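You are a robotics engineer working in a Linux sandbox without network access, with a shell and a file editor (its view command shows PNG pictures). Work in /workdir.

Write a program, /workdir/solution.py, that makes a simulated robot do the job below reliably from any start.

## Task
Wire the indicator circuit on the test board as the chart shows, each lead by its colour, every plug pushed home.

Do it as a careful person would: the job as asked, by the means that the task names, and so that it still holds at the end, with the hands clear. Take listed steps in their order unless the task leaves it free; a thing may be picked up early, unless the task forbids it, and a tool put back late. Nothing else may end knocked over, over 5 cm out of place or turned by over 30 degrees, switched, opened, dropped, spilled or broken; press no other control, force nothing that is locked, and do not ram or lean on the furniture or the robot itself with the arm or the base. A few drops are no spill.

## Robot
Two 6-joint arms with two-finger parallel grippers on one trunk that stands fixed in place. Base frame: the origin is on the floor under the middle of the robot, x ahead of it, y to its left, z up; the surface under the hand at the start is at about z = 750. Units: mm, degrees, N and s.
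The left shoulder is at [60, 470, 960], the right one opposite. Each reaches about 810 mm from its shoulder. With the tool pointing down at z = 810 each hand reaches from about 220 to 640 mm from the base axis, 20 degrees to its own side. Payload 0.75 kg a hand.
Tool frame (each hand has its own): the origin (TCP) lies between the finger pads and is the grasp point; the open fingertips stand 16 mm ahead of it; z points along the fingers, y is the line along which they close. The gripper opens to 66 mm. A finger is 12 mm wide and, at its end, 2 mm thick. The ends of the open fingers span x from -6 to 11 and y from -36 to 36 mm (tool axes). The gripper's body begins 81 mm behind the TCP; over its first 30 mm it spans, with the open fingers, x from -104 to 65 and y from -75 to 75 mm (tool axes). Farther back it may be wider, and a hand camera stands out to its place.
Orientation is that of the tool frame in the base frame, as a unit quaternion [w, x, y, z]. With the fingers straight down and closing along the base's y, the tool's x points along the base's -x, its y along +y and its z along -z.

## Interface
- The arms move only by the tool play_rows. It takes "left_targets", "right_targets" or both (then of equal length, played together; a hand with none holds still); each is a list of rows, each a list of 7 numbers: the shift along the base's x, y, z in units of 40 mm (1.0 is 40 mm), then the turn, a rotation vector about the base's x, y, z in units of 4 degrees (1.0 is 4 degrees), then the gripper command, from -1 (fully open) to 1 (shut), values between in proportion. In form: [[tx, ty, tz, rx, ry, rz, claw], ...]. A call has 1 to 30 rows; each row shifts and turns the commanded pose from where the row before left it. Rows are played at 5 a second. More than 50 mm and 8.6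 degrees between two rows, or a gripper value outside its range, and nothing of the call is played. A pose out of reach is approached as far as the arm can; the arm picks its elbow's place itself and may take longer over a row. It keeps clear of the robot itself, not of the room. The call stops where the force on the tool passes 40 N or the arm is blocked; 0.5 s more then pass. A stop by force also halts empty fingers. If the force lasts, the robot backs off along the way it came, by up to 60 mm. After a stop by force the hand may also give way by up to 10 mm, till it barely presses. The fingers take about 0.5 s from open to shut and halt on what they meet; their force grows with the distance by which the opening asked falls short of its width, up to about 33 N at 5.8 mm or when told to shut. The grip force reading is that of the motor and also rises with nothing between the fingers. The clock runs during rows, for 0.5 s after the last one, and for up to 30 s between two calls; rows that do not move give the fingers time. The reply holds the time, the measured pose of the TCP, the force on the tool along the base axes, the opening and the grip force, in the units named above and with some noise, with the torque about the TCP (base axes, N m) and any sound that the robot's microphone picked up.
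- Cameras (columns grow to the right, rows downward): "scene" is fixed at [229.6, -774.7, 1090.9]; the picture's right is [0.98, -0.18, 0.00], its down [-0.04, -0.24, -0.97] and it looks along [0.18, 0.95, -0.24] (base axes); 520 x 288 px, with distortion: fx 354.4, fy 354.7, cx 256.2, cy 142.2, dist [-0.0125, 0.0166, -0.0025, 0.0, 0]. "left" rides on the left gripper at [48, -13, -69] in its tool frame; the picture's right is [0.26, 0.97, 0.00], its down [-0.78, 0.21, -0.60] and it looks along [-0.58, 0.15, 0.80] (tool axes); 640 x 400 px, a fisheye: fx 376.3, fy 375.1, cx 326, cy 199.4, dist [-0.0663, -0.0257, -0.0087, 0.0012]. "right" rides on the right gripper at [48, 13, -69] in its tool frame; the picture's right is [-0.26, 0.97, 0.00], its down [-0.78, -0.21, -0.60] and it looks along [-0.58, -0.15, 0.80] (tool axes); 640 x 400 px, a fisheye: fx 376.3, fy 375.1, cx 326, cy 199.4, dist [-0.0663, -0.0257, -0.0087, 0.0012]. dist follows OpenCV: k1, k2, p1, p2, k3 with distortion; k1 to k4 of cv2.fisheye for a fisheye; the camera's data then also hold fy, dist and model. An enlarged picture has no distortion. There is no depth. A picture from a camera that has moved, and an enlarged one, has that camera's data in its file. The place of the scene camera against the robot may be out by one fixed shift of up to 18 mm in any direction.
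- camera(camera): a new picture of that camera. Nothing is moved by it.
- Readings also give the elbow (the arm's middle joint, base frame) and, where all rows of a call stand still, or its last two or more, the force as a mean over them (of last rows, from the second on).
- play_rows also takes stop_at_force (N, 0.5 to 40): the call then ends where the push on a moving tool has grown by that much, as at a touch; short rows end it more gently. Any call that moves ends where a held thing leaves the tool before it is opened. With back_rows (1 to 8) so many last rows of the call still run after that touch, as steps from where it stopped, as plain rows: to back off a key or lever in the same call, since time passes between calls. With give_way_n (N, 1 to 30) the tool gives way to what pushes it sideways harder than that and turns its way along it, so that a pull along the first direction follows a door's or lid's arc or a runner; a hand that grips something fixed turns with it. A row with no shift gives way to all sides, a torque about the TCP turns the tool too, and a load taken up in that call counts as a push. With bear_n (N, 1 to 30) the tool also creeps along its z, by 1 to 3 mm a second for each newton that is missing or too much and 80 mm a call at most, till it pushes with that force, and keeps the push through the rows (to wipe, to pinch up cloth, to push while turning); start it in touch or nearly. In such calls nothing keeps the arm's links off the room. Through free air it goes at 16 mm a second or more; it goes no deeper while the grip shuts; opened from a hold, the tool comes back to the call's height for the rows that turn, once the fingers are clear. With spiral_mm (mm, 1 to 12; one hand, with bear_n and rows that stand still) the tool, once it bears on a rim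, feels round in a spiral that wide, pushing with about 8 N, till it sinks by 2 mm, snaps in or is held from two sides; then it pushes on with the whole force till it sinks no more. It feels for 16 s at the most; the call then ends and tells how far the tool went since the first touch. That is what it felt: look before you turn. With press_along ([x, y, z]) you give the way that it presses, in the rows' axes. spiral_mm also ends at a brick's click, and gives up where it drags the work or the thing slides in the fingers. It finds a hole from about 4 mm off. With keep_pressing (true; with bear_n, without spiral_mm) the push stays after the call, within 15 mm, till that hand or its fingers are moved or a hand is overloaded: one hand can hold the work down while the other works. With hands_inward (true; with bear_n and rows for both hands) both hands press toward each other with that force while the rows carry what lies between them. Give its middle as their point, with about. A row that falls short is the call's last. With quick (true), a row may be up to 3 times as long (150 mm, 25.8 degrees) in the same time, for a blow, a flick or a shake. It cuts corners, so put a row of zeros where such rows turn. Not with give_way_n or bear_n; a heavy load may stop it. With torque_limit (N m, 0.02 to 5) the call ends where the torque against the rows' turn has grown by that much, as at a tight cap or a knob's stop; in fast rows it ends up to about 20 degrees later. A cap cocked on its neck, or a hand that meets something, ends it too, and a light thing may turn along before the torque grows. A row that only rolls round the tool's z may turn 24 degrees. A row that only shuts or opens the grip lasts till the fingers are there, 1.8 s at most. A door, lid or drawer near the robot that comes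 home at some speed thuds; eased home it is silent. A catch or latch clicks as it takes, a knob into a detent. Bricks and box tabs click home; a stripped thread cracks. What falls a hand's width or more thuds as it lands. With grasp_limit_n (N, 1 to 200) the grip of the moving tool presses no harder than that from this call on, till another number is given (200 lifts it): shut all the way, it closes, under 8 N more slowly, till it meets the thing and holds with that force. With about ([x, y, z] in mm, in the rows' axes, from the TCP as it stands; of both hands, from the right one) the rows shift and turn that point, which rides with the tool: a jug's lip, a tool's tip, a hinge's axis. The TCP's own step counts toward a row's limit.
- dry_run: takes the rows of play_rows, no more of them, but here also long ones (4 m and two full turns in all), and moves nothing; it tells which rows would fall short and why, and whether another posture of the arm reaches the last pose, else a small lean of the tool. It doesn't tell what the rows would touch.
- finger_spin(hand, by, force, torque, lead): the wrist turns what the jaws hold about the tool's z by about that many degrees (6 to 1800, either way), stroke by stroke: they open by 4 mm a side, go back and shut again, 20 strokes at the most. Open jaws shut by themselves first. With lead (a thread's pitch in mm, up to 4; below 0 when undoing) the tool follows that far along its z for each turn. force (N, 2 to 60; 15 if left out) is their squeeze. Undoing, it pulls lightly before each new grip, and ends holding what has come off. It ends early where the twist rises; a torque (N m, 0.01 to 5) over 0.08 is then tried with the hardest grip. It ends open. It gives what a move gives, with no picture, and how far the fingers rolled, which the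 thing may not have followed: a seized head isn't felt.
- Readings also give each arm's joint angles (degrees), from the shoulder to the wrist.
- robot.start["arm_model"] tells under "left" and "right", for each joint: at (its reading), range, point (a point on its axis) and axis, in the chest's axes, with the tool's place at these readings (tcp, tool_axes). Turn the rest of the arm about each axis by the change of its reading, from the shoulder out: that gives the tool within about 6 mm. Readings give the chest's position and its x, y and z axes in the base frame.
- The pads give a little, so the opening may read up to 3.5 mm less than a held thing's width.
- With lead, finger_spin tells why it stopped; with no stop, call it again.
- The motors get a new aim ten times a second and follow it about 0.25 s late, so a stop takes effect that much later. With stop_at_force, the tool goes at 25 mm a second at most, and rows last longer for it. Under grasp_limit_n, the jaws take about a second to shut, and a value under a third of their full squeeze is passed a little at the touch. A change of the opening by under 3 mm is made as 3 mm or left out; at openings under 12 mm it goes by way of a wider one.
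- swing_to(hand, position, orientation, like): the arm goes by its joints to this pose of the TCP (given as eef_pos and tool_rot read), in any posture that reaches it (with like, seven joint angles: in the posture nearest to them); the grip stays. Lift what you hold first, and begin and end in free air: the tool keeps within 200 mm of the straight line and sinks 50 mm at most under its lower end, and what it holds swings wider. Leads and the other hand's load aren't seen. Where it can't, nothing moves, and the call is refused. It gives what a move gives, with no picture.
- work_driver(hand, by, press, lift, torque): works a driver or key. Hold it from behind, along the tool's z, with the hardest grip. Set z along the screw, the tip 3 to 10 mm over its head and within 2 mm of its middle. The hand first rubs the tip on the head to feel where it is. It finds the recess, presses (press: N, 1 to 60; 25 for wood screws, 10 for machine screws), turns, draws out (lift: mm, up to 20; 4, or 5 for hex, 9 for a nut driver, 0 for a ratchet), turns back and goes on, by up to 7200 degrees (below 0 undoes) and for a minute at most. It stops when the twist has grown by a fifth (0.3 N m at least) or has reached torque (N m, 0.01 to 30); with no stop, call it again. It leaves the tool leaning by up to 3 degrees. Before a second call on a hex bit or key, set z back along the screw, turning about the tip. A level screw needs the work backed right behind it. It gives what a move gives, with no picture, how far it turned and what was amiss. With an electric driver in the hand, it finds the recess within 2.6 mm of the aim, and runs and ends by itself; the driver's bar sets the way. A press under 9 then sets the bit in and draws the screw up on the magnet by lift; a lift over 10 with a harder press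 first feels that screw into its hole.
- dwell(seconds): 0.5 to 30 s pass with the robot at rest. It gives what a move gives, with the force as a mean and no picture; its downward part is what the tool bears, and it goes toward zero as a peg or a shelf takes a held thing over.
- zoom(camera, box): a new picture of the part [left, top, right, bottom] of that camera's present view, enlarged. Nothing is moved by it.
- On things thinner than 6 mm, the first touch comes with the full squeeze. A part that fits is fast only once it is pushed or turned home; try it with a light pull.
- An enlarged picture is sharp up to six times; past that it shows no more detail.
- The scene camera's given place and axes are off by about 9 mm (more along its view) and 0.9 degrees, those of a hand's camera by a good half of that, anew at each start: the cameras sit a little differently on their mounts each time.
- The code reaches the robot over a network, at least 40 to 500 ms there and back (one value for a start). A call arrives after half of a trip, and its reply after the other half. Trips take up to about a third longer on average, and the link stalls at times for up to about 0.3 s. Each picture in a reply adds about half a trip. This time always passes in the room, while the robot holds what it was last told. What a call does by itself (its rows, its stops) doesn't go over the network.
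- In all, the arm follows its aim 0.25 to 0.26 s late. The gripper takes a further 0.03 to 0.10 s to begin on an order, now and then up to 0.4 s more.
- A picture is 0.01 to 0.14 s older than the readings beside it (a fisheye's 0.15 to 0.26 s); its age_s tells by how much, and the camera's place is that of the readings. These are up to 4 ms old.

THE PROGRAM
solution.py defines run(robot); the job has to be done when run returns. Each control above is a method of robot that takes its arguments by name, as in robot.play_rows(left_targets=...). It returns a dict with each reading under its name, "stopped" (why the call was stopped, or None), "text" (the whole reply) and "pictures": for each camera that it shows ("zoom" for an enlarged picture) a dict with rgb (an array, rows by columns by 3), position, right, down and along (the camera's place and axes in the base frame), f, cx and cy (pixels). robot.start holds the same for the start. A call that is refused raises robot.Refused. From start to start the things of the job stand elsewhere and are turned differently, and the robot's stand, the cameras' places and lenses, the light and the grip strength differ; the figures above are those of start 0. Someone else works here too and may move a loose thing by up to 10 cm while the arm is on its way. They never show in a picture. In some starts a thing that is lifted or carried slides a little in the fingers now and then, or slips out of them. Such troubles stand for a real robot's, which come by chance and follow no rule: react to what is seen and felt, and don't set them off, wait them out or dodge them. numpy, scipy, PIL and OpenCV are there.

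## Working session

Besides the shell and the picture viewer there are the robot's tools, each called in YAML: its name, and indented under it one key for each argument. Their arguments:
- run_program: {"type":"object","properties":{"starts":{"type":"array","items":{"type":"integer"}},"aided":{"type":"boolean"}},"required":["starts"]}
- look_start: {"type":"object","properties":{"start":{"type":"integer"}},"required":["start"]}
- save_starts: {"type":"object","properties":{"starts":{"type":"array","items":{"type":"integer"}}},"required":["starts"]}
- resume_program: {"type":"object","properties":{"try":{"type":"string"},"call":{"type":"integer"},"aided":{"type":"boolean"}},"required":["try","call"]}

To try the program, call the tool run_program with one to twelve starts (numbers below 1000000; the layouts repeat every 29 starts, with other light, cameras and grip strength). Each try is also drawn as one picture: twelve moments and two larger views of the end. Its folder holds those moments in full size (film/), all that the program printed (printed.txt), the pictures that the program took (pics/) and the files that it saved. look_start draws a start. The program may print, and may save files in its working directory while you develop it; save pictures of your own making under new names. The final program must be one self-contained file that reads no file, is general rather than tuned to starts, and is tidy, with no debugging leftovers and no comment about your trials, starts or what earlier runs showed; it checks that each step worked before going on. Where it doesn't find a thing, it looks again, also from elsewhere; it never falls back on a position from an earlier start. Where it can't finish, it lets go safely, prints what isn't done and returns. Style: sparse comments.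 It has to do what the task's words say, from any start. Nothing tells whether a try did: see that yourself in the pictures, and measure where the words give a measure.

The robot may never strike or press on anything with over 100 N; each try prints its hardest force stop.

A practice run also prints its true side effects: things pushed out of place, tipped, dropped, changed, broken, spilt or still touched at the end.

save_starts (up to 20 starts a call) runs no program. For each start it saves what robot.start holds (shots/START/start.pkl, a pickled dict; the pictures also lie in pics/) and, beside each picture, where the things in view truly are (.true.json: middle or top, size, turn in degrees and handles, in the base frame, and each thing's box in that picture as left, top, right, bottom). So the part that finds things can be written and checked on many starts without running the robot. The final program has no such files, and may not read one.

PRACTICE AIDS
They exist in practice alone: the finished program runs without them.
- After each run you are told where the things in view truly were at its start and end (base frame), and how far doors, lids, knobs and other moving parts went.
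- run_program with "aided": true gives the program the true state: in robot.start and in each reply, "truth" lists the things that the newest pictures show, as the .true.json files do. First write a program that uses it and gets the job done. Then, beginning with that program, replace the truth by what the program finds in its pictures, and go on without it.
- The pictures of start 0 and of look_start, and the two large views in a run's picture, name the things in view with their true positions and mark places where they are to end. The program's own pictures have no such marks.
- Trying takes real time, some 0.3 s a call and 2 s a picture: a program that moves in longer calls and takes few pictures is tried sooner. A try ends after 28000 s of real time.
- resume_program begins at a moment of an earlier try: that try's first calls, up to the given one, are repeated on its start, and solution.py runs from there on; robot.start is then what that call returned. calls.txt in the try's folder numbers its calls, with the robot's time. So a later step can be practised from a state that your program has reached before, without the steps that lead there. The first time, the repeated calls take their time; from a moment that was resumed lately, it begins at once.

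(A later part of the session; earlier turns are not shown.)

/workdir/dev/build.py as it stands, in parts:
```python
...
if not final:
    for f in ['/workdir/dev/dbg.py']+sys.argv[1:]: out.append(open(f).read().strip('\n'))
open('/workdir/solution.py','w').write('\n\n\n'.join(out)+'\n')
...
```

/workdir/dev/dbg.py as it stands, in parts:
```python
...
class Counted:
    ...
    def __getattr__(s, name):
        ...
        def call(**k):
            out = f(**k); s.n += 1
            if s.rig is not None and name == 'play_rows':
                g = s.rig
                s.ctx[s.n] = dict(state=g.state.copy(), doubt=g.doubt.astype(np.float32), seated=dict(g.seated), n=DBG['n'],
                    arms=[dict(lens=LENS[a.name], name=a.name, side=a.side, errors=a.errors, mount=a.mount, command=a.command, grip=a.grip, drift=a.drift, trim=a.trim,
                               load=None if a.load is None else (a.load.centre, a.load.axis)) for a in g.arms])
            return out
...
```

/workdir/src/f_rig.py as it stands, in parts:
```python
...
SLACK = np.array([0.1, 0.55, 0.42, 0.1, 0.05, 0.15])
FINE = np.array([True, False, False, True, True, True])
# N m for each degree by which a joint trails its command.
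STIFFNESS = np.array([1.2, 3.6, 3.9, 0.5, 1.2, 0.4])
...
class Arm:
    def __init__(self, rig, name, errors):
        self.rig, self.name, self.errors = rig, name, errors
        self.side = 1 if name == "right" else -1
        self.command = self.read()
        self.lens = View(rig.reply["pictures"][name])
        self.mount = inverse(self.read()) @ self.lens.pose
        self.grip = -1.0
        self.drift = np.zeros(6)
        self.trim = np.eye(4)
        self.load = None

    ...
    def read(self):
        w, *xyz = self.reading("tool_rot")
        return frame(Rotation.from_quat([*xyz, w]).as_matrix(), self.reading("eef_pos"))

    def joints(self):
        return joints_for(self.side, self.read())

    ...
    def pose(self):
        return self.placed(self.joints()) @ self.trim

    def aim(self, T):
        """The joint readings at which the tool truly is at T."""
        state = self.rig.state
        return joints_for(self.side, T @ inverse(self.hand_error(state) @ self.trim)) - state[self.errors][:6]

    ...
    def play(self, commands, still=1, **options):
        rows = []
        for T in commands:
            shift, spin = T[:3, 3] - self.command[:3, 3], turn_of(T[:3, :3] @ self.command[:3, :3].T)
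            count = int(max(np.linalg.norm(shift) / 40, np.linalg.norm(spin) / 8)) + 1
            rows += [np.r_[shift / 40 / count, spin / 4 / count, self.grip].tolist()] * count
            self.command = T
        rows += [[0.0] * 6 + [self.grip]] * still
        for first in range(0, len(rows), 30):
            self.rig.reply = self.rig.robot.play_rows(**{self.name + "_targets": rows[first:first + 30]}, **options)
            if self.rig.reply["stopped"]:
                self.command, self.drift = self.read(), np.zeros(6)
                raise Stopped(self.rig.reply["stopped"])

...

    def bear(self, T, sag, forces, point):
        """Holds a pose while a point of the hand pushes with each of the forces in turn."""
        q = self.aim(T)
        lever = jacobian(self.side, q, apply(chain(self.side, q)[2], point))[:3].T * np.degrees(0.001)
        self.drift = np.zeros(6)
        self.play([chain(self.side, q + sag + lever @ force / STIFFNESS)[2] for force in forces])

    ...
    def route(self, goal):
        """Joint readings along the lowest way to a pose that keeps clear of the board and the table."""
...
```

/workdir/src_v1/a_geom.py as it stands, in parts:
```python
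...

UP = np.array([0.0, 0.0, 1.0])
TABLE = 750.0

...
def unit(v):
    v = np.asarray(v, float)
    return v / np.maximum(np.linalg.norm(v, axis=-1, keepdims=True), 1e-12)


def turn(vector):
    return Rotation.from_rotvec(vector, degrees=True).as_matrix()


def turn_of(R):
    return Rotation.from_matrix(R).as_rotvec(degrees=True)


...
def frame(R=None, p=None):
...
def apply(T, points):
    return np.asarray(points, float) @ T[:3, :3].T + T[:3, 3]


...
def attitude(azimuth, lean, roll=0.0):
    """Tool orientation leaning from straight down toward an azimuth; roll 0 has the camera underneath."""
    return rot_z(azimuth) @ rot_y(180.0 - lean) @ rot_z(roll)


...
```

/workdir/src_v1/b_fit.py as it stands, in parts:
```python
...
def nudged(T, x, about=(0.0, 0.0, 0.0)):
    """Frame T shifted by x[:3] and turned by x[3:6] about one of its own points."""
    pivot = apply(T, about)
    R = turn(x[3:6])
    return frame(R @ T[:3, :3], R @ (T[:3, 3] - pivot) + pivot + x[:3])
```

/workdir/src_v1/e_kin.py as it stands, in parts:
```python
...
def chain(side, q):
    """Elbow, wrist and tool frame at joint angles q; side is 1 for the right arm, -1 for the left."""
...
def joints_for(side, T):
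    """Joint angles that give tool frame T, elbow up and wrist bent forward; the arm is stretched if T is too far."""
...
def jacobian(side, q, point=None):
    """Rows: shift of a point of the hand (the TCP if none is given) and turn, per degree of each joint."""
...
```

```bash
cd /workdir && sed -n '/def steer/,/def route/p' runs/025_start0/solution.py && cat runs/025_start0/log.txt | head -230
```

```text
    def steer(self, point, aside, down):
        """Moves a point of the hand aside by the wrist, which has little friction, and down by the whole arm."""
        J = jacobian(self.side, self.joints(), apply(self.read(), point))
        change = np.zeros(6)
        change[3:] = np.linalg.lstsq(np.vstack([J[:2, 3:], 0.5 * J[3:, 3:]]), np.r_[aside[:2], 0, 0, 0], rcond=None)[0]
        sinking = np.linalg.solve(J, [0, 0, -max(down + J[2] @ change, 0), 0, 0, 0])
        self.drift = np.clip(self.drift + sinking / (SLACK + 0.05), -1, 1)
        self.play([chain(self.side, joints_for(self.side, self.command) + change + sinking)[2]])

    def lower(self, point, target, within=0.4):
        """Brings a point of the hand down onto a place in the air."""
        for _ in range(9):
            miss = target - apply(self.pose(), point)
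            if np.linalg.norm(miss[:2]) < within and miss[2] > -0.8:
                break
            self.steer(point, np.clip(miss, -2, 2), min(-0.8 * miss[2], 5.0))

    def route(self, goal):
plugs blue [([385.0, 256.0, 755.0], 100, np.float64(1.0)), ([445.0, -91.0, 757.0], -79, np.float64(0.99))]
== blue [445. -91. 757.] -79 2 left 38 8.2 30
seen 13 [446.31 -93.42 757.87] [ 0.15 -0.97 -0.18] 1.0 (array([440., -95., 756.]), 90)
close 14 [446.24 -92.85 758.77] [ 0.16 -0.98 -0.06] 0.88
close 15 [446.26 -92.92 757.73] [ 0.17 -0.99  0.01] 1.0
close 16 [445.99 -92.62 758.37] [ 0.17 -0.99  0.  ] 0.88
touch [7.7 6.5 4.1 4.1 4.2 4. ] [-5.7, 8.9, 8.7]
down [ 1.24 -1.29  1.05]
held 17 10.9 [ 0.27  0.21 10.38] 52.0 0.79
19 c55 tip [-69.5  13.3  13.9] mid [-67.8  13.3] load [ 0.2  0.2 12.2] 54.6 0.79 505/603 ([455, 63, 832], 3)
21 c58 tip [ 0.4  1.7 13.6] mid [0.3 1.5] load [ 0.4  0.3 12. ] 54.1 0.91 256/344 ([523, 51, 831], 1)
23 c61 tip [1.3 1.  8.2] mid [0.9 1. ] load [ 0.6  0.3 11.7] 53.5 0.91 266/354 ([524, 51, 826], 1)
25 c72 tip [ 2.4 -0.2  1.4] mid [0.4 0. ] load [ 0.1  0.3 12.5] 49.2 0.9 300/378 ([523, 50, 819], 0)
27 c83 tip [-1.2 -0.1 -0.5] mid [0.1 0.2] load [ 0.3  0.2 12.1] 53.7 0.9 306/387 ([523, 50, 817], 3)
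29 c94 tip [2.3 0.7 0.3] mid [0.7 1. ] load [ 0.1  0.4 12.4] 48.9 0.89 295/382 ([523, 51, 818], 1)
touch [5.3 4.  3.4 2.4 2.4 2.4] [-4.5, 4.1, 9.4]
31 c101 tip [ 3.  -0.3 -2.6] mid [1.2 0.2] load [ 0.1  0.2 12.4] 49.0 0.84 311/386 ([524, 50, 815], 1)
   F [-0. -0. -8.] 0 off [ 0.9  3.9 -0.5] 
33 c104 tip [-0.6  0.1 -7.8] mid [0.7 0.5] load [-0.2  0.4 12.1] 48.8 0.62 303/374 ([522, 51, 810], 3)
   F [ -2.   -1.4 -19. ] 0 off [-0.3 -2.7  0.5] 
35 c107 tip [-0.8 -0.  -8. ] mid [0.  1.1] load [-0.3  0.4 12. ] 48.8 0.58 299/381 ([522, 51, 810], 5)
   F [ -1.6  -4.2 -19. ] 1 off [ 1.  -1.6 -0.7] 
37 c110 tip [-0.7  0.1 -8. ] mid [-0.4  0.8] load [-0.4  0.4 11.9] 48.8 0.59 295/377 ([521, 51, 810], 5)
   F [ -0.   -5.3 -19. ] 2 off [ 0.4 -0.6 -0.1] 
39 c113 tip [-0.7  0.1 -8. ] mid [-0.5  0.6] load [-0.5  0.4 11.8] 48.8 0.64 298/377 ([521, 51, 810], 5)
   F [  1.4  -5.5 -19. ] 3 off [ 0.  -0.3  0.1] 
41 c116 tip [-0.3  0.  -8.1] mid [-0.3  0.5] load [-0.7  0.3 11.7] 48.8 0.67 303/374 ([522, 50, 810], 4)
   F [  2.   -5.2 -19. ] 4 off [-0.1  0.1  0.2] 
43 c119 tip [-0.3 -0.  -8.5] mid [-0.3  0.4] load [-1.   0.3 11.3] 48.8 0.67 294/368 ([522, 50, 809], 4)
   F [  2.2  -4.7 -19. ] 5 off [-0.  -0.   0.1] 
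45 c122 tip [-0.7  0.2 -9.7] mid [-0.7  0.6] load [-2.1  0.3 10.5] 48.9 0.79 277/360 ([522, 50, 808], 2)
   F [  3.5  -5.  -19. ] 0 off [-0.1 -0.1 -0. ] 
47 c125 tip [ -0.9  -0.1 -13.5] mid [-0.7  0.4] load [-2.   0.2 10.5] 48.7 0.8 236/314 ([522, 50, 804], 2)
   F [  4.7  -4.7 -19. ] 0 off [-0.2 -0.2  0.1] 
49 c128 tip [ -0.9  -0.2 -13.4] mid [-1.   0.4] load [-2.   0.2 10.5] 48.7 0.8 237/319 ([522, 50, 804], 3)
plugs blue [([383.0, 259.0, 760.0], 135, np.float64(1.0))]
== relay blue [383. 259. 760.] 135 left 20 [294. -80. 756.] -151 7.8 135
seen 51 [380.97 259.8  759.84] [-0.71  0.71 -0.02] 0.8 (array([373., 262., 756.]), 90)
close 52 [380.92 260.28 758.73] [-0.71  0.71  0.02] 0.8
close 53 [381.83 259.67 757.82] [-0.71  0.7  -0.01] 0.88
close 54 [381.3  259.98 756.34] [-0.7   0.71 -0.1 ] 0.8
touch [9.  8.  5.8 3.8 3.7 3.7 3.7] [-2.6, 2.5, 15.5]
down [ 0.42 -0.86  0.7 ]
held 55 11.0 [ 4.02  0.07 11.23] 73.6 0.66
touch [10.7 10.7  9.4  7.5  7.3  7.1  7.1] [-3.4, 4.6, 5.3]
plugs blue [([299.0, -79.0, 754.0], -135, np.float64(0.98))]
== blue [299. -79. 754.] -135 7 right 32 3.7 170
seen 57 [299.87 -77.29 760.69] [-0.71 -0.71 -0.01] 0.85 (array([291., -80., 759.]), 97)
close 58 [299.53 -77.23 761.32] [-0.7  -0.71  0.03] 0.82
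close 59 [299.29 -77.47 761.95] [-0.7  -0.7   0.12] 0.86
close 60 [298.93 -77.91 758.9 ] [-0.7  -0.7   0.13] 0.78
touch [11.6  8.7  7.3  4.8  4.8  4.8  4.8] [-8.7, -13.4, 9.6]
down [-0.47  0.05  1.81]
held 61 11.0 [ 0.99 -0.52 12.71] 67.4 0.88
63 c196 tip [-61.4  -0.1  26.4] mid [-62.5  -0.7] load [ 1.3 -0.4 11.8] 67.1 0.73 260/332 ([459, -223, 844], 4)
!! blue a blue plug has slid in the fingers 196
== put down blue right [ 294. -105.  756.] -147 197
touch [10.8  8.3  7.9  7.8  7.6] [-6.4, -8.8, 9.3]
plugs blue [([296.0, -108.0, 761.0], -165, np.float64(0.98))]
== blue [ 296. -108.  761.] -165 7 right 38 0.1 212
seen 65 [ 295.5  -107.22  757.88] [-0.96 -0.25 -0.13] 0.97 (array([ 288., -108.,  758.]), 79)
close 66 [ 296.5  -106.84  758.81] [-0.96 -0.25 -0.16] 0.84
close 67 [ 296.51 -106.7   758.91] [-0.95 -0.25 -0.19] 0.92
close 68 [ 296.51 -106.71  758.56] [-0.95 -0.25 -0.18] 0.94
touch [6.6 6.5 6.3 6.2] [-6.0, -8.6, 10.2]
down [-0.1   0.17  3.16]
held 69 11.0 [ 1.02 -0.19 11.06] 44.3 0.7
71 c235 tip [-55.9  -8.2  22. ] mid [-57.4  -8.5] load [ 0.5 -0.5 12.2] 43.1 0.76 386/417 ([464, -231, 840], 5)
73 c238 tip [-1.3 -0.5 11.5] mid [-1.1 -0.7] load [ 0.4 -0.5 12.4] 43.6 0.71 285/297 ([520, -223, 830], 1)
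75 c241 tip [-0.9 -2.1  8.1] mid [ 0.7 -2.1] load [ 0.4 -0.5 12.3] 46.7 0.72 276/289 ([522, -224, 826], 2)
77 c244 tip [2.5 0.5 9.1] mid [0.9 0.5] load [ 0.5 -0.5 12.2] 43.6 0.7 258/290 ([522, -222, 827], 5)
79 c252 tip [-0.7 -0.9  2.4] mid [-1.2 -0.6] load [ 0.4 -0.6 12.3] 45.7 0.73 262/304 ([521, -223, 820], 5)
81 c263 tip [-1.4 -0.3  1. ] mid [-1.8 -0. ] load [ 0.4 -0.6 12.2] 45.7 0.72 267/310 ([520, -222, 819], 5)
83 c270 tip [0.1 0.1 2.1] mid [-0.4  0.3] load [ 0.5 -0.6 12.1] 46.1 0.72 260/310 ([521, -222, 820], 5)
touch [7.1 7.2 5.5 3.4 3.2 3.2 3.3] [-8.1, -4.1, 13.2]
85 c278 tip [ 0.6  0.7 -1.5] mid [-0.2  0.8] load [ 0.5 -0.5 12.1] 46.0 0.66 278/304 ([521, -221, 816], 5)
   F [-0. -0. -8.] 0 off [ 0.2  1.6 -0.5] 
87 c281 tip [ 0.1  0.1 -4.3] mid [0.7 0.2] load [ 0.5 -0.5 12.1] 46.1 0.66 265/294 ([522, -222, 814], 2)
   F [ -2.   -0.7 -14. ] 0 off [ 0.1 -1.3  0.5] 
89 c284 tip [ 0.1 -0.1 -8.4] mid [ 0.4 -0.2] load [ 0.5 -0.6 12.1] 46.1 0.67 244/274 ([522, -222, 810], 2)
   F [ -2.7   0.2 -19. ] 0 off [-0.5 -0.9  0.5] 
91 c287 tip [ 0.2  0.2 -9.5] mid [ 0.2 -0.2] load [ 0.4 -0.5 12.1] 46.1 0.68 235/272 ([522, -222, 808], 3)
   F [ -2.7   0.8 -19. ] 0 off [-0.7 -0.1  0.4] 
93 c290 tip [ 0.2  0.2 -9.9] mid [0.3 0. ] load [ 0.4 -0.5 12.1] 46.0 0.65 230/268 ([522, -222, 808], 3)
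   F [ -2.7   0.4 -19. ] 1 off [-0.2 -0.2  0.4] 
95 c293 tip [ 0.3  0.2 -9.9] mid [0.2 0.1] load [ 0.4 -0.5 12.1] 46.0 0.67 232/269 ([522, -222, 808], 3)
   F [ -2.6  -0.  -19. ] 2 off [ 0.1  0.1 -0.1] 
97 c296 tip [  0.3   0.2 -11.8] mid [0.4 0. ] load [ 0.4 -0.5 12. ] 46.0 0.58 207/263 ([522, -222, 806], 3)
   F [ -3.   -0.1 -19. ] 0 off [-0.  -0.2  0. ] 
99 c299 tip [  0.5   0.2 -12.2] mid [0.4 0.1] load [ 0.3 -0.5 12. ] 46.0 0.57 219/262 ([522, -222, 806], 3)
   F [ -3.3  -0.4 -19. ] 1 off [ 0.1  0.1 -0.2] 
101 c302 tip [  0.4  -0.2 -13.8] mid [0.3 0. ] load [ 0.4 -0.4 12. ] 46.1 0.75 213/250 ([522, -222, 804], 3)
   F [ -3.2  -0.4 -19. ] 0 off [-0.2  0.   0.2] 
103 c305 tip [  0.4  -0.2 -13.8] mid [0.3 0.2] load [ 0.3 -0.4 12. ] 46.1 0.76 215/250 ([522, -222, 804], 2)
plugs red [([358.0, -191.0, 748.0], -93, np.float64(1.0)), ([375.0, 158.0, 749.0], 87, np.float64(1.0))]
== red [ 358. -191.  748.] -93 4 right 38 0.3 308
seen 104 [ 360.53 -196.71  754.03] [-0.03 -1.   -0.08] 0.93 (array([ 354., -197.,  756.]), 90)
close 105 [ 360.   -195.58  756.13] [-0.04 -1.    0.  ] 0.9
close 106 [ 359.45 -195.6   755.96] [-0.04 -1.    0.01] 0.9
close 107 [ 359.8  -195.66  755.66] [-0.04 -1.    0.01] 0.9
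touch [8.9 7.1 6.9 6.9 6.9] [-6.0, -6.0, 10.3]
down [-0.63 -0.23  3.85]
held 108 11.0 [-0.62 -0.39 13.43] 52.1 0.96
110 c332 tip [-70.3  -8.2  13.5] mid [-70.6  -8.1] load [-0.1 -0.2 12.2] 52.3 0.84 508/595 ([453, -70, 831], 2)
112 c335 tip [ 1.1 -0.1 14.5] mid [ 0.6 -0.2] load [ 0.1 -0.2 12. ] 51.2 0.86 307/365 ([524, -62, 832], 1)
114 c338 tip [0.3 0.1 8.1] mid [ 0.3 -0. ] load [ 0.  -0.2 12. ] 51.5 0.82 299/376 ([523, -62, 825], 1)
116 c349 tip [-0.6  0.8 -0.1] mid [0.1 0.5] load [ 0.  -0.2 12. ] 52.4 0.79 349/395 ([523, -61, 817], 1)
118 c355 tip [ 0.3 -0.2 -0. ] mid [ 0.9 -0.5] load [-0.  -0.3 12.1] 52.3 0.79 345/392 ([524, -62, 818], 1)
touch [5.  5.5 5.6 5.2] [-4.5, -3.8, 5.3]
120 c360 tip [ 1.2 -0.3 -0. ] mid [ 1.7 -0.4] load [-0.  -0.4 12.1] 52.3 0.79 348/392 ([524, -62, 818], 1)
   F [-0. -0. -8.] 0 off [-0.8 -1.   1. ] 
122 c363 tip [-0.6 -0.3 -2.5] mid [-0.6 -0.1] load [-0.  -0.3 12.1] 52.2 0.79 354/395 ([522, -62, 815], 1)
   F [-0. -0. -8.] 0 off [ 0.2 -0.2 -0.3] 
124 c366 tip [-0.6 -0.5 -2.5] mid [-0.8 -0.4] load [-0.  -0.4 12.1] 52.2 0.78 354/396 ([522, -62, 815], 2)
!! again 11.3 [ 2.    0.28 -0.  ]
126 c370 tip [-1.  -1.2 11.2] mid [-1.6 -1.4] load [ 0.1 -0.1 12. ] 51.1 0.81 332/379 ([521, -63, 829], 2)
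128 c373 tip [ 0.8  0.5 16.2] mid [0.8 0.8] load [ 0.  -0.3 12.1] 51.1 0.85 287/355 ([524, -61, 834], 1)
130 c376 tip [1.4 1.5 8.9] mid [1.  1.2] load [ 0.2 -0.1 11.5] 50.4 0.86 314/369 ([524, -61, 825], 1)
132 c387 tip [3.2 0.1 0.4] mid [ 3.4 -0.2] load [-0.1 -0.2 12.2] 51.6 0.83 337/384 ([526, -62, 818], 1)
134 c398 tip [2.5 0.1 0.4] mid [ 3.9 -0.4] load [-0.2 -0.2 12.3] 51.7 0.81 337/388 ([526, -62, 818], 2)
touch [5.4 5.4 5.3 5.2] [-4.1, -5.5, 14.5]
136 c403 tip [ 2.5 -0.1  0.3] mid [ 3.7 -0.5] load [-0.2 -0.4 12.3] 51.7 0.8 337/388 ([526, -62, 818], 2)
   F [-0. -0. -8.] 0 off [-1.1 -2.8  1.8] 
138 c406 tip [2.6 0.4 0.3] mid [2.  0.3] load [-0.1 -0.3 12.2] 51.5 0.76 352/397 ([525, -62, 818], 2)
!! again 14.2 [-0.89 -0.06  0.  ]
140 c410 tip [-6.8  5.6  3.4] mid [-6.7  5.2] load [-0.1 -0.2 12.1] 51.6 0.81 385/438 ([516, -57, 821], 1)
142 c413 tip [-4.6  0.7 10. ] mid [-4.3  0.6] load [-0.  -0.1 12. ] 51.6 0.76 359/401 ([519, -62, 828], 0)
144 c416 tip [-0.3  1.4 14.1] mid [-0.6  1.4] load [ 0.  -0.1 12. ] 51.1 0.81 325/369 ([522, -61, 832], 1)
146 c427 tip [-3.5 -1.   1.6] mid [-0.8 -0.7] load [ 0.  -0.2 12.3] 57.3 0.82 347/391 ([522, -63, 819], 1)
148 c433 tip [-0.2  0.1  3.2] mid [1.2 0.1] load [ 0.3 -0.2 11.8] 55.3 0.85 332/377 ([525, -62, 821], 2)
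150 c440 tip [-0.1  0.3  1.7] mid [0.4 0.3] load [ 0.3 -0.1 11.5] 53.3 0.85 338/385 ([524, -62, 819], 1)
touch [6.7 5.9 4.5 4.5 4.4 4.4] [-10.3, -9.0, 12.2]
152 c447 tip [ 0.1  0.1 -0.1] mid [0.4 0.3] load [ 0.3 -0.2 11.5] 53.3 0.81 334/382 ([524, -62, 817], 1)
   F [-0. -0. -8.] 0 off [-0.1 -0.8  0.3] 
154 c450 tip [-0.5 -0.1 -0.8] mid [-0.7  0.2] load [ 0.3 -0.3 11.5] 53.3 0.79 335/386 ([522, -62, 815], 2)
!! again 13.0 [ 2.    0.06 -0.  ]
156 c454 tip [-1.9 -1.7  7.9] mid [-2.2 -1.4] load [-0.1 -0.2 12. ] 51.8 0.68 339/386 ([520, -64, 825], 2)
158 c457 tip [ 0.4 -0.2 11.8] mid [ 0.2 -0. ] load [ 0.  -0.2 12. ] 51.5 0.8 321/363 ([523, -62, 830], 1)
160 c460 tip [ 3.6  0.4 13.2] mid [3.6 0.2] load [ 0.  -0.2 12. ] 51.5 0.8 292/347 ([526, -62, 831], 0)
162 c465 tip [ 0.9 -0.4  2.9] mid [ 1.7 -0.2] load [ 0.3 -0.2 11.6] 52.5 0.89 336/381 ([525, -62, 820], 0)
164 c476 tip [0.8 0.2 1.3] mid [3.2 0.3] load [-0.  -0.2 12.2] 56.1 0.89 333/382 ([526, -62, 819], 0)
166 c484 tip [2.5 0.3 2.2] mid [3.6 0.3] load [ 0.3 -0.2 11.6] 53.9 0.88 325/373 ([527, -62, 820], 0)
touch [7.2 7.2 6.1 5.6 5.6 5.3] [-5.8, -7.1, 8.4]
168 c491 tip [3.3 0.1 0.3] mid [4.2 0.2] load [ 0.3 -0.3 11.6] 53.8 0.8 325/374 ([528, -62, 818], 1)
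   F [-0. -0. -8.] 0 off [-0.  -2.2  0.5] 
170 c494 tip [3.9 0.3 0.1] mid [3.6 0.3] load [ 0.3 -0.2 11.6] 53.8 0.77 327/377 ([527, -62, 818], 3)
!! again 14.0 [-0.38 -0.02  0.  ]
172 c498 tip [ 2.5 -3.5  8.9] mid [ 1.8 -2.9] load [ 0.1 -0.2 11.8] 52.1 0.82 283/357 ([525, -65, 827], 3)
174 c501 tip [-0.2 -1.1 12.2] mid [-0.6 -1.1] load [ 0.1 -0.2 11.9] 51.5 0.85 273/365 ([523, -63, 831], 1)
176 c504 tip [-0.2  2.  13.9] mid [-0.5  1.8] load [ 0.2 -0.2 11.5] 51.3 0.83 329/372 ([523, -60, 831], 1)
178 c509 tip [-2.1 -0.2  3.1] mid [-0.7 -0. ] load [ 0.4 -0.1 11.5] 54.4 0.89 347/390 ([523, -62, 821], 0)
180 c520 tip [1.5 0.2 2.5] mid [1.5 0.2] load [ 0.2 -0.2 11.7] 52.0 0.85 339/383 ([525, -62, 820], 1)
182 c531 tip [-1.2 -1.  -0.8] mid [-0.3 -0.8] load [-0.  -0.2 11.9] 53.2 0.81 340/386 ([523, -63, 817], 0)
touch [4.2 5.2 4.5 4.4] [-4.3, -2.9, 5.7]
184 c536 tip [-0.1 -0.7 -0.8] mid [ 0.6 -0.5] load [-0.  -0.3 11.9] 53.2 0.85 340/384 ([524, -62, 817], 0)
   F [-0. -0. -8.] 0 off [ 0.2 -1.5  0.2] 
186 c539 tip [-1.1 -0.4 -2.6] mid [-1.3 -0.6] load [-0.  -0.3 11.9] 53.2 0.83 346/391 ([522, -62, 815], 2)
   F [-0. -0. -8.] 0 off [-0.5  0.4  0.1] 
188 c542 tip [-1.1 -0.5 -2.8] mid [-1.3 -0.6] load [-0.  -0.4 11.9] 53.2 0.83 345/391 ([522, -62, 815], 3)
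!! again 11.1 [ 2.    0.19 -0.  ]
190 c546 tip [-2.4 -1.9 11.3] mid [-1.9 -2. ] load [ 0.2 -0.2 11.7] 54.9 0.86 311/371 ([521, -64, 829], 3)
!! red a red plug would not go into its socket 546
== put down red right [ 421. -205.  756.] -83 548
touch [11.1  8.6  6.3  3.6  3.5  3.4  3.1] [-5.1, -3.5, 11.4]
plugs red [([379.0, 158.0, 750.0], 83, np.float64(1.0)), ([418.0, -202.0, 752.0], -101, np.float64(1.0))]
== red [ 418. -202.  752.] -101 4 right 38 0.3 568
seen 193 [ 417.9  -203.23  753.83] [-0.18 -0.98 -0.03] 0.94 (array([ 411., -204.,  756.]), 90)
close 194 [ 417.17 -203.04  755.51] [-0.18 -0.98  0.01] 0.9
close 195 [ 417.18 -202.81  755.77] [-0.19 -0.98  0.01] 0.9
close 196 [ 417.09 -202.79  755.89] [-0.19 -0.98  0.01] 0.9
touch [8.6 7.1 6.2 6.1 6.1] [-9.8, -8.5, 10.3]
down [ 0.86 -0.57  3.11]
held 197 11.0 [-0.28 -0.38 13.36] 53.6 0.96
199 c591 tip [-67.1  -8.1  17.4] mid [-67.8  -7.7] load [ 0.4 -0.2 12.1] 53.0 0.86 497/587 ([456, -70, 835], 2)
201 c594 tip [ 0.6  0.7 15. ] mid [0.3 0.4] load [ 0.4 -0.1 12. ] 52.7 0.86 319/362 ([524, -62, 832], 0)
203 c597 tip [-0.2  0.6  9. ] mid [-0.   0.4] load [ 0.5 -0.1 11.9] 52.8 0.76 324/370 ([524, -62, 826], 1)
205 c601 tip [-0.2 -0.2  3.1] mid [ 0.3 -0.2] load [ 0.5 -0.2 12. ] 53.7 0.82 342/385 ([524, -62, 821], 1)
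touch [8.1 6.2 4.7 3.9 3.9 3.9] [-8.9, -6.2, 10.7]
207 c608 tip [ 0.4  0.  -0.6] mid [0.8 0.2] load [ 0.4 -0.3 12. ] 53.7 0.72 337/383 ([524, -62, 817], 1)
   F [-0. -0. -8.] 0 off [-0.1 -0.8  0.4] 
209 c611 tip [ 0.7  0.1 -0.7] mid [0.5 0.3] load [ 0.4 -0.3 12. ] 53.8 0.82 336/387 ([524, -62, 817], 0)
!! again 13.1 [ 1.99  0.05 -0.  ]
211 c615 tip [-0.6 -0.8  8. ] mid [-0.4 -0.7] load [ 0.5 -0.1 11.9] 54.0 0.84 331/373 ([523, -63, 825], 1)
213 c618 tip [ 0.9  0.1 12.9] mid [1.  0.3] load [ 0.4 -0.2 12.1] 54.2 0.9 239/351 ([525, -61, 833], 0)
215 c621 tip [ 2.8  0.9 14.2] mid [2.6 0.6] load [ 0.4 -0.2 12.1] 54.1 0.9 236/340 ([526, -62, 831], 0)
217 c632 tip [ 1.9 -0.4  0.9] mid [ 2.1 -0.7] load [ 0.4 -0.2 12. ] 54.5 0.78 343/389 ([526, -63, 818], 0)
touch [5.9 5.2 5.2 5.5] [-6.9, -6.6, 8.9]
219 c637 tip [2.9 0.2 0.5] mid [ 2.8 -0.2] load [ 0.4 -0.2 12. ] 54.4 0.72 340/386 ([526, -62, 818], 1)
   F [-0. -0. -8.] 0 off [-0.6  0.1  0.3] 
221 c640 tip [ 3.   0.6 -0.5] mid [3.3 0.1] load [ 1.2 -0.1 12.5] 54.4 0.57 336/382 ([527, -62, 818], 1)
   F [-0. -0. -8.] 0 off [-0.5 -0.4  0.4] 
223 c643 tip [ 3.   0.6 -0.5] mid [3.3 0.1] load [ 1.2 -0.1 12.5] 54.4 0.53 333/381 ([527, -62, 818], 1)
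!! again 13.4 [ 1.22  0.04 -0.  ]
225 c647 tip [ 2.7  0.8 10.5] mid [2.9 0.4] load [ 0.4 -0.2 12.1] 53.8 0.85 302/353 ([526, -62, 828], 1)
227 c650 tip [ 3.  -0.4 13.5] mid [ 2.9 -0.6] load [ 0.5 -0.1 11.9] 53.7 0.83 292/338 ([526, -63, 831], 1)
229 c653 tip [-1.4  0.4 15. ] mid [0.5 0.4] load [ 1.2  0.1 10.2] 58.1 0.75 293/339 ([526, -62, 832], 0)
231 c656 tip [2.8 0.3 8.2] mid [1.9 0.3] load [ 2.1  0.2 10. ] 56.5 0.65 290/345 ([528, -61, 826], 4)
233 c662 tip [-0.9  0.5  2.7] mid [-0.9  0.6] load [2.7 0.3 9.4] 58.5 0.6 322/373 ([526, -61, 821], 4)
235 c668 tip [2.2 0.  3.2] mid [1.3 0.1] load [2.5 0.3 9.7] 57.5 0.63 301/357 ([528, -62, 821], 5)
237 c677 tip [2.6 0.1 0.6] mid [0.5 0.2] load [2.1 0.2 9.9] 54.7 0.63 316/373 ([527, -62, 818], 5)
touch [5.6 5.  4.8 4.7] [-6.3, -7.3, 8.1]
239 c682 tip [ 3.   0.8 -0. ] mid [0.8 0.9] load [2.1 0.2 9.9] 54.8 0.77 307/370 ([527, -61, 818], 5)
   F [-0. -0. -8.] 0 off [ 0.2  4.8 -0.7] 
241 c685 tip [2.4 0.5 0.2] mid [3.8 0. ] load [2.1 0.2 9.9] 54.7 0.76 309/358 ([530, -62, 818], 3)
!! again 14.1 [-0.55 -0.    0.  ]
243 c689 tip [-0.3  2.   9.5] mid [2.7 1.6] load [1.4 0.2 9.6] 57.4 0.76 298/350 ([528, -60, 826], 4)
245 c692 tip [ 4.2  2.7 18.1] mid [2.4 2.4] load [ 1.   0.2 10. ] 54.0 0.74 230/305 ([528, -60, 834], 4)
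247 c695 tip [-1.9  1.9  7.7] mid [-2.4  1.9] load [ 0.9 -0.  10.7] 53.1 0.76 330/387 ([522, -60, 825], 0)
249 c706 tip [1.5 0.1 1.5] mid [-0.3 -0. ] load [ 0.7 -0.  11.1] 50.3 0.7 341/387 ([524, -62, 819], 0)
251 c717 tip [-0.7 -0.6 -2.9] mid [ 0.5 -0.7] load [ 0.3 -0.5 11.8] 54.9 0.8 336/385 ([524, -62, 814], 2)
touch [2.1 1.9 1.8 1.8] [-1.5, -2.0, 7.3]
253 c722 tip [-0.9 -0.  -4.5] mid [ 0.3 -0.3] load [ 1.3 -0.  12.5] 54.9 0.54 337/385 ([524, -62, 814], 2)
   F [ -1.    0.8 -14. ] 0 off [-0.2 -2.6  0.7] 
255 c725 tip [-1.7  0.1 -9.3] mid [-1.7 -0.5] load [ 0.5 -0.2 11.9] 54.8 0.85 315/383 ([522, -62, 808], 2)
   F [  4.4   1.9 -19. ] 0 off [-0.5 -0.   0.1] 
257 c728 tip [ -1.6  -0.1 -13.5] mid [-1.8 -0.4] load [ 0.5 -0.3 11.9] 54.9 0.81 265/365 ([522, -62, 804], 2)
   F [  7.    2.6 -19. ] 0 off [-0.2  0.5 -0.3] 
259 c731 tip [ -1.8  -0.  -13.5] mid [-1.9 -0.3] load [ 0.5 -0.2 11.9] 54.9 0.83 266/365 ([522, -62, 804], 2)
plugs red [([370.0, 162.0, 754.0], 131, np.float64(1.0))]
== red [370. 162. 754.] 131 0 left 38 0.2 737
seen 261 [367.63 161.73 754.61] [-0.65  0.76  0.06] 1.0 (array([359., 163., 756.]), 90)
close 262 [369.16 162.97 756.43] [-0.66  0.75 -0.01] 1.0
close 263 [369.58 162.75 756.1 ] [-0.66  0.75  0.  ] 1.0
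close 264 [369.84 163.23 756.04] [-0.67  0.74  0.  ] 1.0
touch [6.2 5.1 4.8 4.8 4.8] [-10.8, 10.5, 11.3]
down [ 0.2  -0.1   1.82]
held 265 11.0 [ 1.12  0.34 12.59] 52.8 0.95
267 c761 tip [-67.9   3.6  22.6] mid [-68.2   3.1] load [ 1.3  0.1 12.2] 53.0 0.96 386/444 ([456, 165, 840], 1)
269 c764 tip [-0.4  1.  10.8] mid [-0.2  1.4] load [ 1.3  0.1 12.2] 53.0 0.75 177/238 ([523, 163, 828], 1)
271 c767 tip [2.7 2.1 8. ] mid [2.6 2. ] load [ 1.4  0.1 12.1] 52.8 0.81 192/238 ([525, 164, 826], 0)
```

```bash
cd /workdir && python3 - <<'EOF'
import re
p='src/f_rig.py'; s=open(p).read()
s=s.replace("FINE = np.array([True, False, False, True, True, True])\n","")
a=s.index("    def bear(self, T, sag"); b=s.index("    def route(self, goal)")
s=s[:a]+'''    def leading(self, q, trend):
        """The command for joint angles q that leads each joint through its friction the way it is going."""
        self.drift = np.clip(self.drift + trend, -1, 1)
        return chain(self.side, q + SLACK * self.drift)[2]

    def follow(self, path, sag=None):
        """Plays a path of joint readings."""
        sag = self.sag() if sag is None else sag
        self.push = STILL
        steps = np.diff(np.vstack([self.joints(), path]), axis=0)
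        self.play([self.leading(q + sag, step / 0.15) for q, step in zip(path, steps)])

    def slide(self, goal, sag=None):
        """Straight to a pose."""
        start = self.pose()
        shift, spin = goal[:3, 3] - start[:3, 3], turn_of(goal[:3, :3] @ start[:3, :3].T)
        count = int(max(np.linalg.norm(shift) / 10, np.linalg.norm(spin) / 4)) + 1
        self.follow([self.aim(frame(turn(spin * t) @ start[:3, :3], start[:3, 3] + shift * t))
                     for t in np.linspace(0, 1, count + 1)[1:]], sag)

    def bear(self, point, sag, shift=STILL, force=STILL, spin=STILL):
        """Shifts a point of the hand a little, sparing the sticky elbow; then turns about it and pushes with a force."""
        error = self.rig.state[self.errors][:6]
        last = self.joints() + error
        J = jacobian(self.side, last, apply(chain(self.side, last)[2], point))
        nimble = np.linalg.pinv(np.vstack([J[:3], 0.3 * J[3:]]) * [1, 1, 0, 1, 1, 1])[:, :3]
        T = chain(self.side, last + nimble @ shift)[2]
        count = int(max(np.linalg.norm(force - self.push) / 4, np.linalg.norm(spin))) + 1
        self.drift[2] = 0.0
        commands = []
        for t in np.linspace(0, 1, count + 1):
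            q, push = joints_for(self.side, nudged(T, np.r_[STILL, t * spin], point)), (1 - t) * self.push + t * force
            strain = np.degrees(0.001) * (push @ J[:3]) / STIFFNESS
            commands.append(self.leading(q - error + sag + strain, (q - last + nimble @ unit(push)) / 0.06))
            last = q
        self.push = force
        self.play(commands)

    def at(self, point):
        return apply(self.pose(), point)

    def settle(self, point, target):
        """Brings a point of the hand to a place in the air a few mm away."""
        for _ in range(5):
            miss = target - self.at(point)
            if np.linalg.norm(miss[:2]) < 1.0 and abs(miss[2]) < 1.5:
                break
            self.bear(point, self.sag(), miss)

'''+s[b:]
s=s.replace("        self.drift = np.zeros(6)\n        self.trim = np.eye(4)\n        self.load = None","        self.drift, self.push = np.zeros(6), STILL\n        self.trim = np.eye(4)\n        self.load = None")
s=s.replace("self.command, self.drift = self.read(), np.zeros(6)","self.command, self.drift, self.push = self.read(), np.zeros(6), STILL")
open(p,'w').write(s)
p='src/a_geom.py'; s=open(p).read()
s=s.replace("UP = np.array([0.0, 0.0, 1.0])\n","UP, STILL = np.array([0.0, 0.0, 1.0]), np.zeros(3)\n")
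open(p,'w').write(s)
p='dev/dbg.py'; s=open(p).read()
s=s.replace("drift=a.drift, trim","drift=a.drift.copy(), push=a.push, trim")
open(p,'w').write(s)
EOF
grep -n "def fit_held" -A10 src/d_plug.py | head -5; python3 - <<'EOF'
import sys; sys.path.insert(0,'/workdir/src')
from f_rig import *
# compliance at the tip for a typical insertion
R=attitude(8,52); 
for y in (-220,-62,60):
    T=frame(R,[513,y,825]); q=joints_for(1,T); J=jacobian(1,q,np.array([523,y,793]))
    C=J[:3]@np.diag(1/STIFFNESS)@J[:3].T*np.degrees(.001)
    nimble = np.linalg.pinv(np.vstack([J[:3], 0.3 * J[3:]]) * [1, 1, 0, 1, 1, 1])[:, :3]
    print(q.round(0)); print(C.round(2)); print(nimble.T.round(2)); print((J@nimble).T.round(2))
EOF
```

```text
179:def fit_held(view, mount, colour, guess, bare=True):
180-    """The plug between the fingers, in the tool frame; with its pin hidden only a slide along its axis shows well."""
181-    normal = unit(np.cross([0.0, 1.0, 0.0], guess.axis))
182-    if bare:
183-        spread, tries = [8, 0.8, 2.5, 2, 12], variations(np.arange(-15, 15.1, 0.75), (-0.7, 0, 0.7), range(-24, 25, 12))
[  38.   30.  115. -117.   26.  139.]
[[ 1.76 -1.46  1.1 ]
 [-1.46  3.84  0.47]
 [ 1.1   0.47  2.08]]
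[[-0.14  0.09  0.   -0.95 -0.    0.81]
 [ 0.08  0.07  0.   -0.47  0.1   0.51]
 [ 0.   -0.16 -0.    0.31 -0.07 -0.34]]
[[ 0.99 -0.    0.    0.14 -0.18  0.13]
 [-0.    1.    0.    0.11 -0.14  0.1 ]
 [ 0.    0.    1.   -0.01  0.01 -0.01]]
[ 52.  44.  84. -76.  35. 105.]
[[ 2.97 -2.56  0.94]
 [-2.56  4.23  0.78]
 [ 0.94  0.78  2.67]]
[[-0.12  0.03 -0.   -0.33 -0.22  0.22]
 [ 0.04  0.04 -0.   -0.36 -0.14  0.36]
 [ 0.   -0.12  0.    0.18  0.03 -0.21]]
[[ 1.   -0.    0.    0.11 -0.08  0.11]
 [-0.    1.    0.    0.15 -0.11  0.14]
 [ 0.    0.    1.   -0.    0.   -0.  ]]
[ 60.  66.  39. -53.  51.  78.]
[[ 4.72 -3.54  1.04]
 [-3.54  4.19  0.8 ]
 [ 1.04  0.8   3.59]]
[[-0.1   0.02 -0.   -0.04 -0.23 -0.02]
 [ 0.02  0.03 -0.   -0.11 -0.24  0.12]
 [ 0.   -0.1   0.    0.07  0.07 -0.1 ]]
[[ 1.   -0.    0.    0.09 -0.05  0.09]
 [-0.    0.99  0.    0.16 -0.09  0.16]
 [ 0.    0.    1.   -0.    0.   -0.  ]]
```

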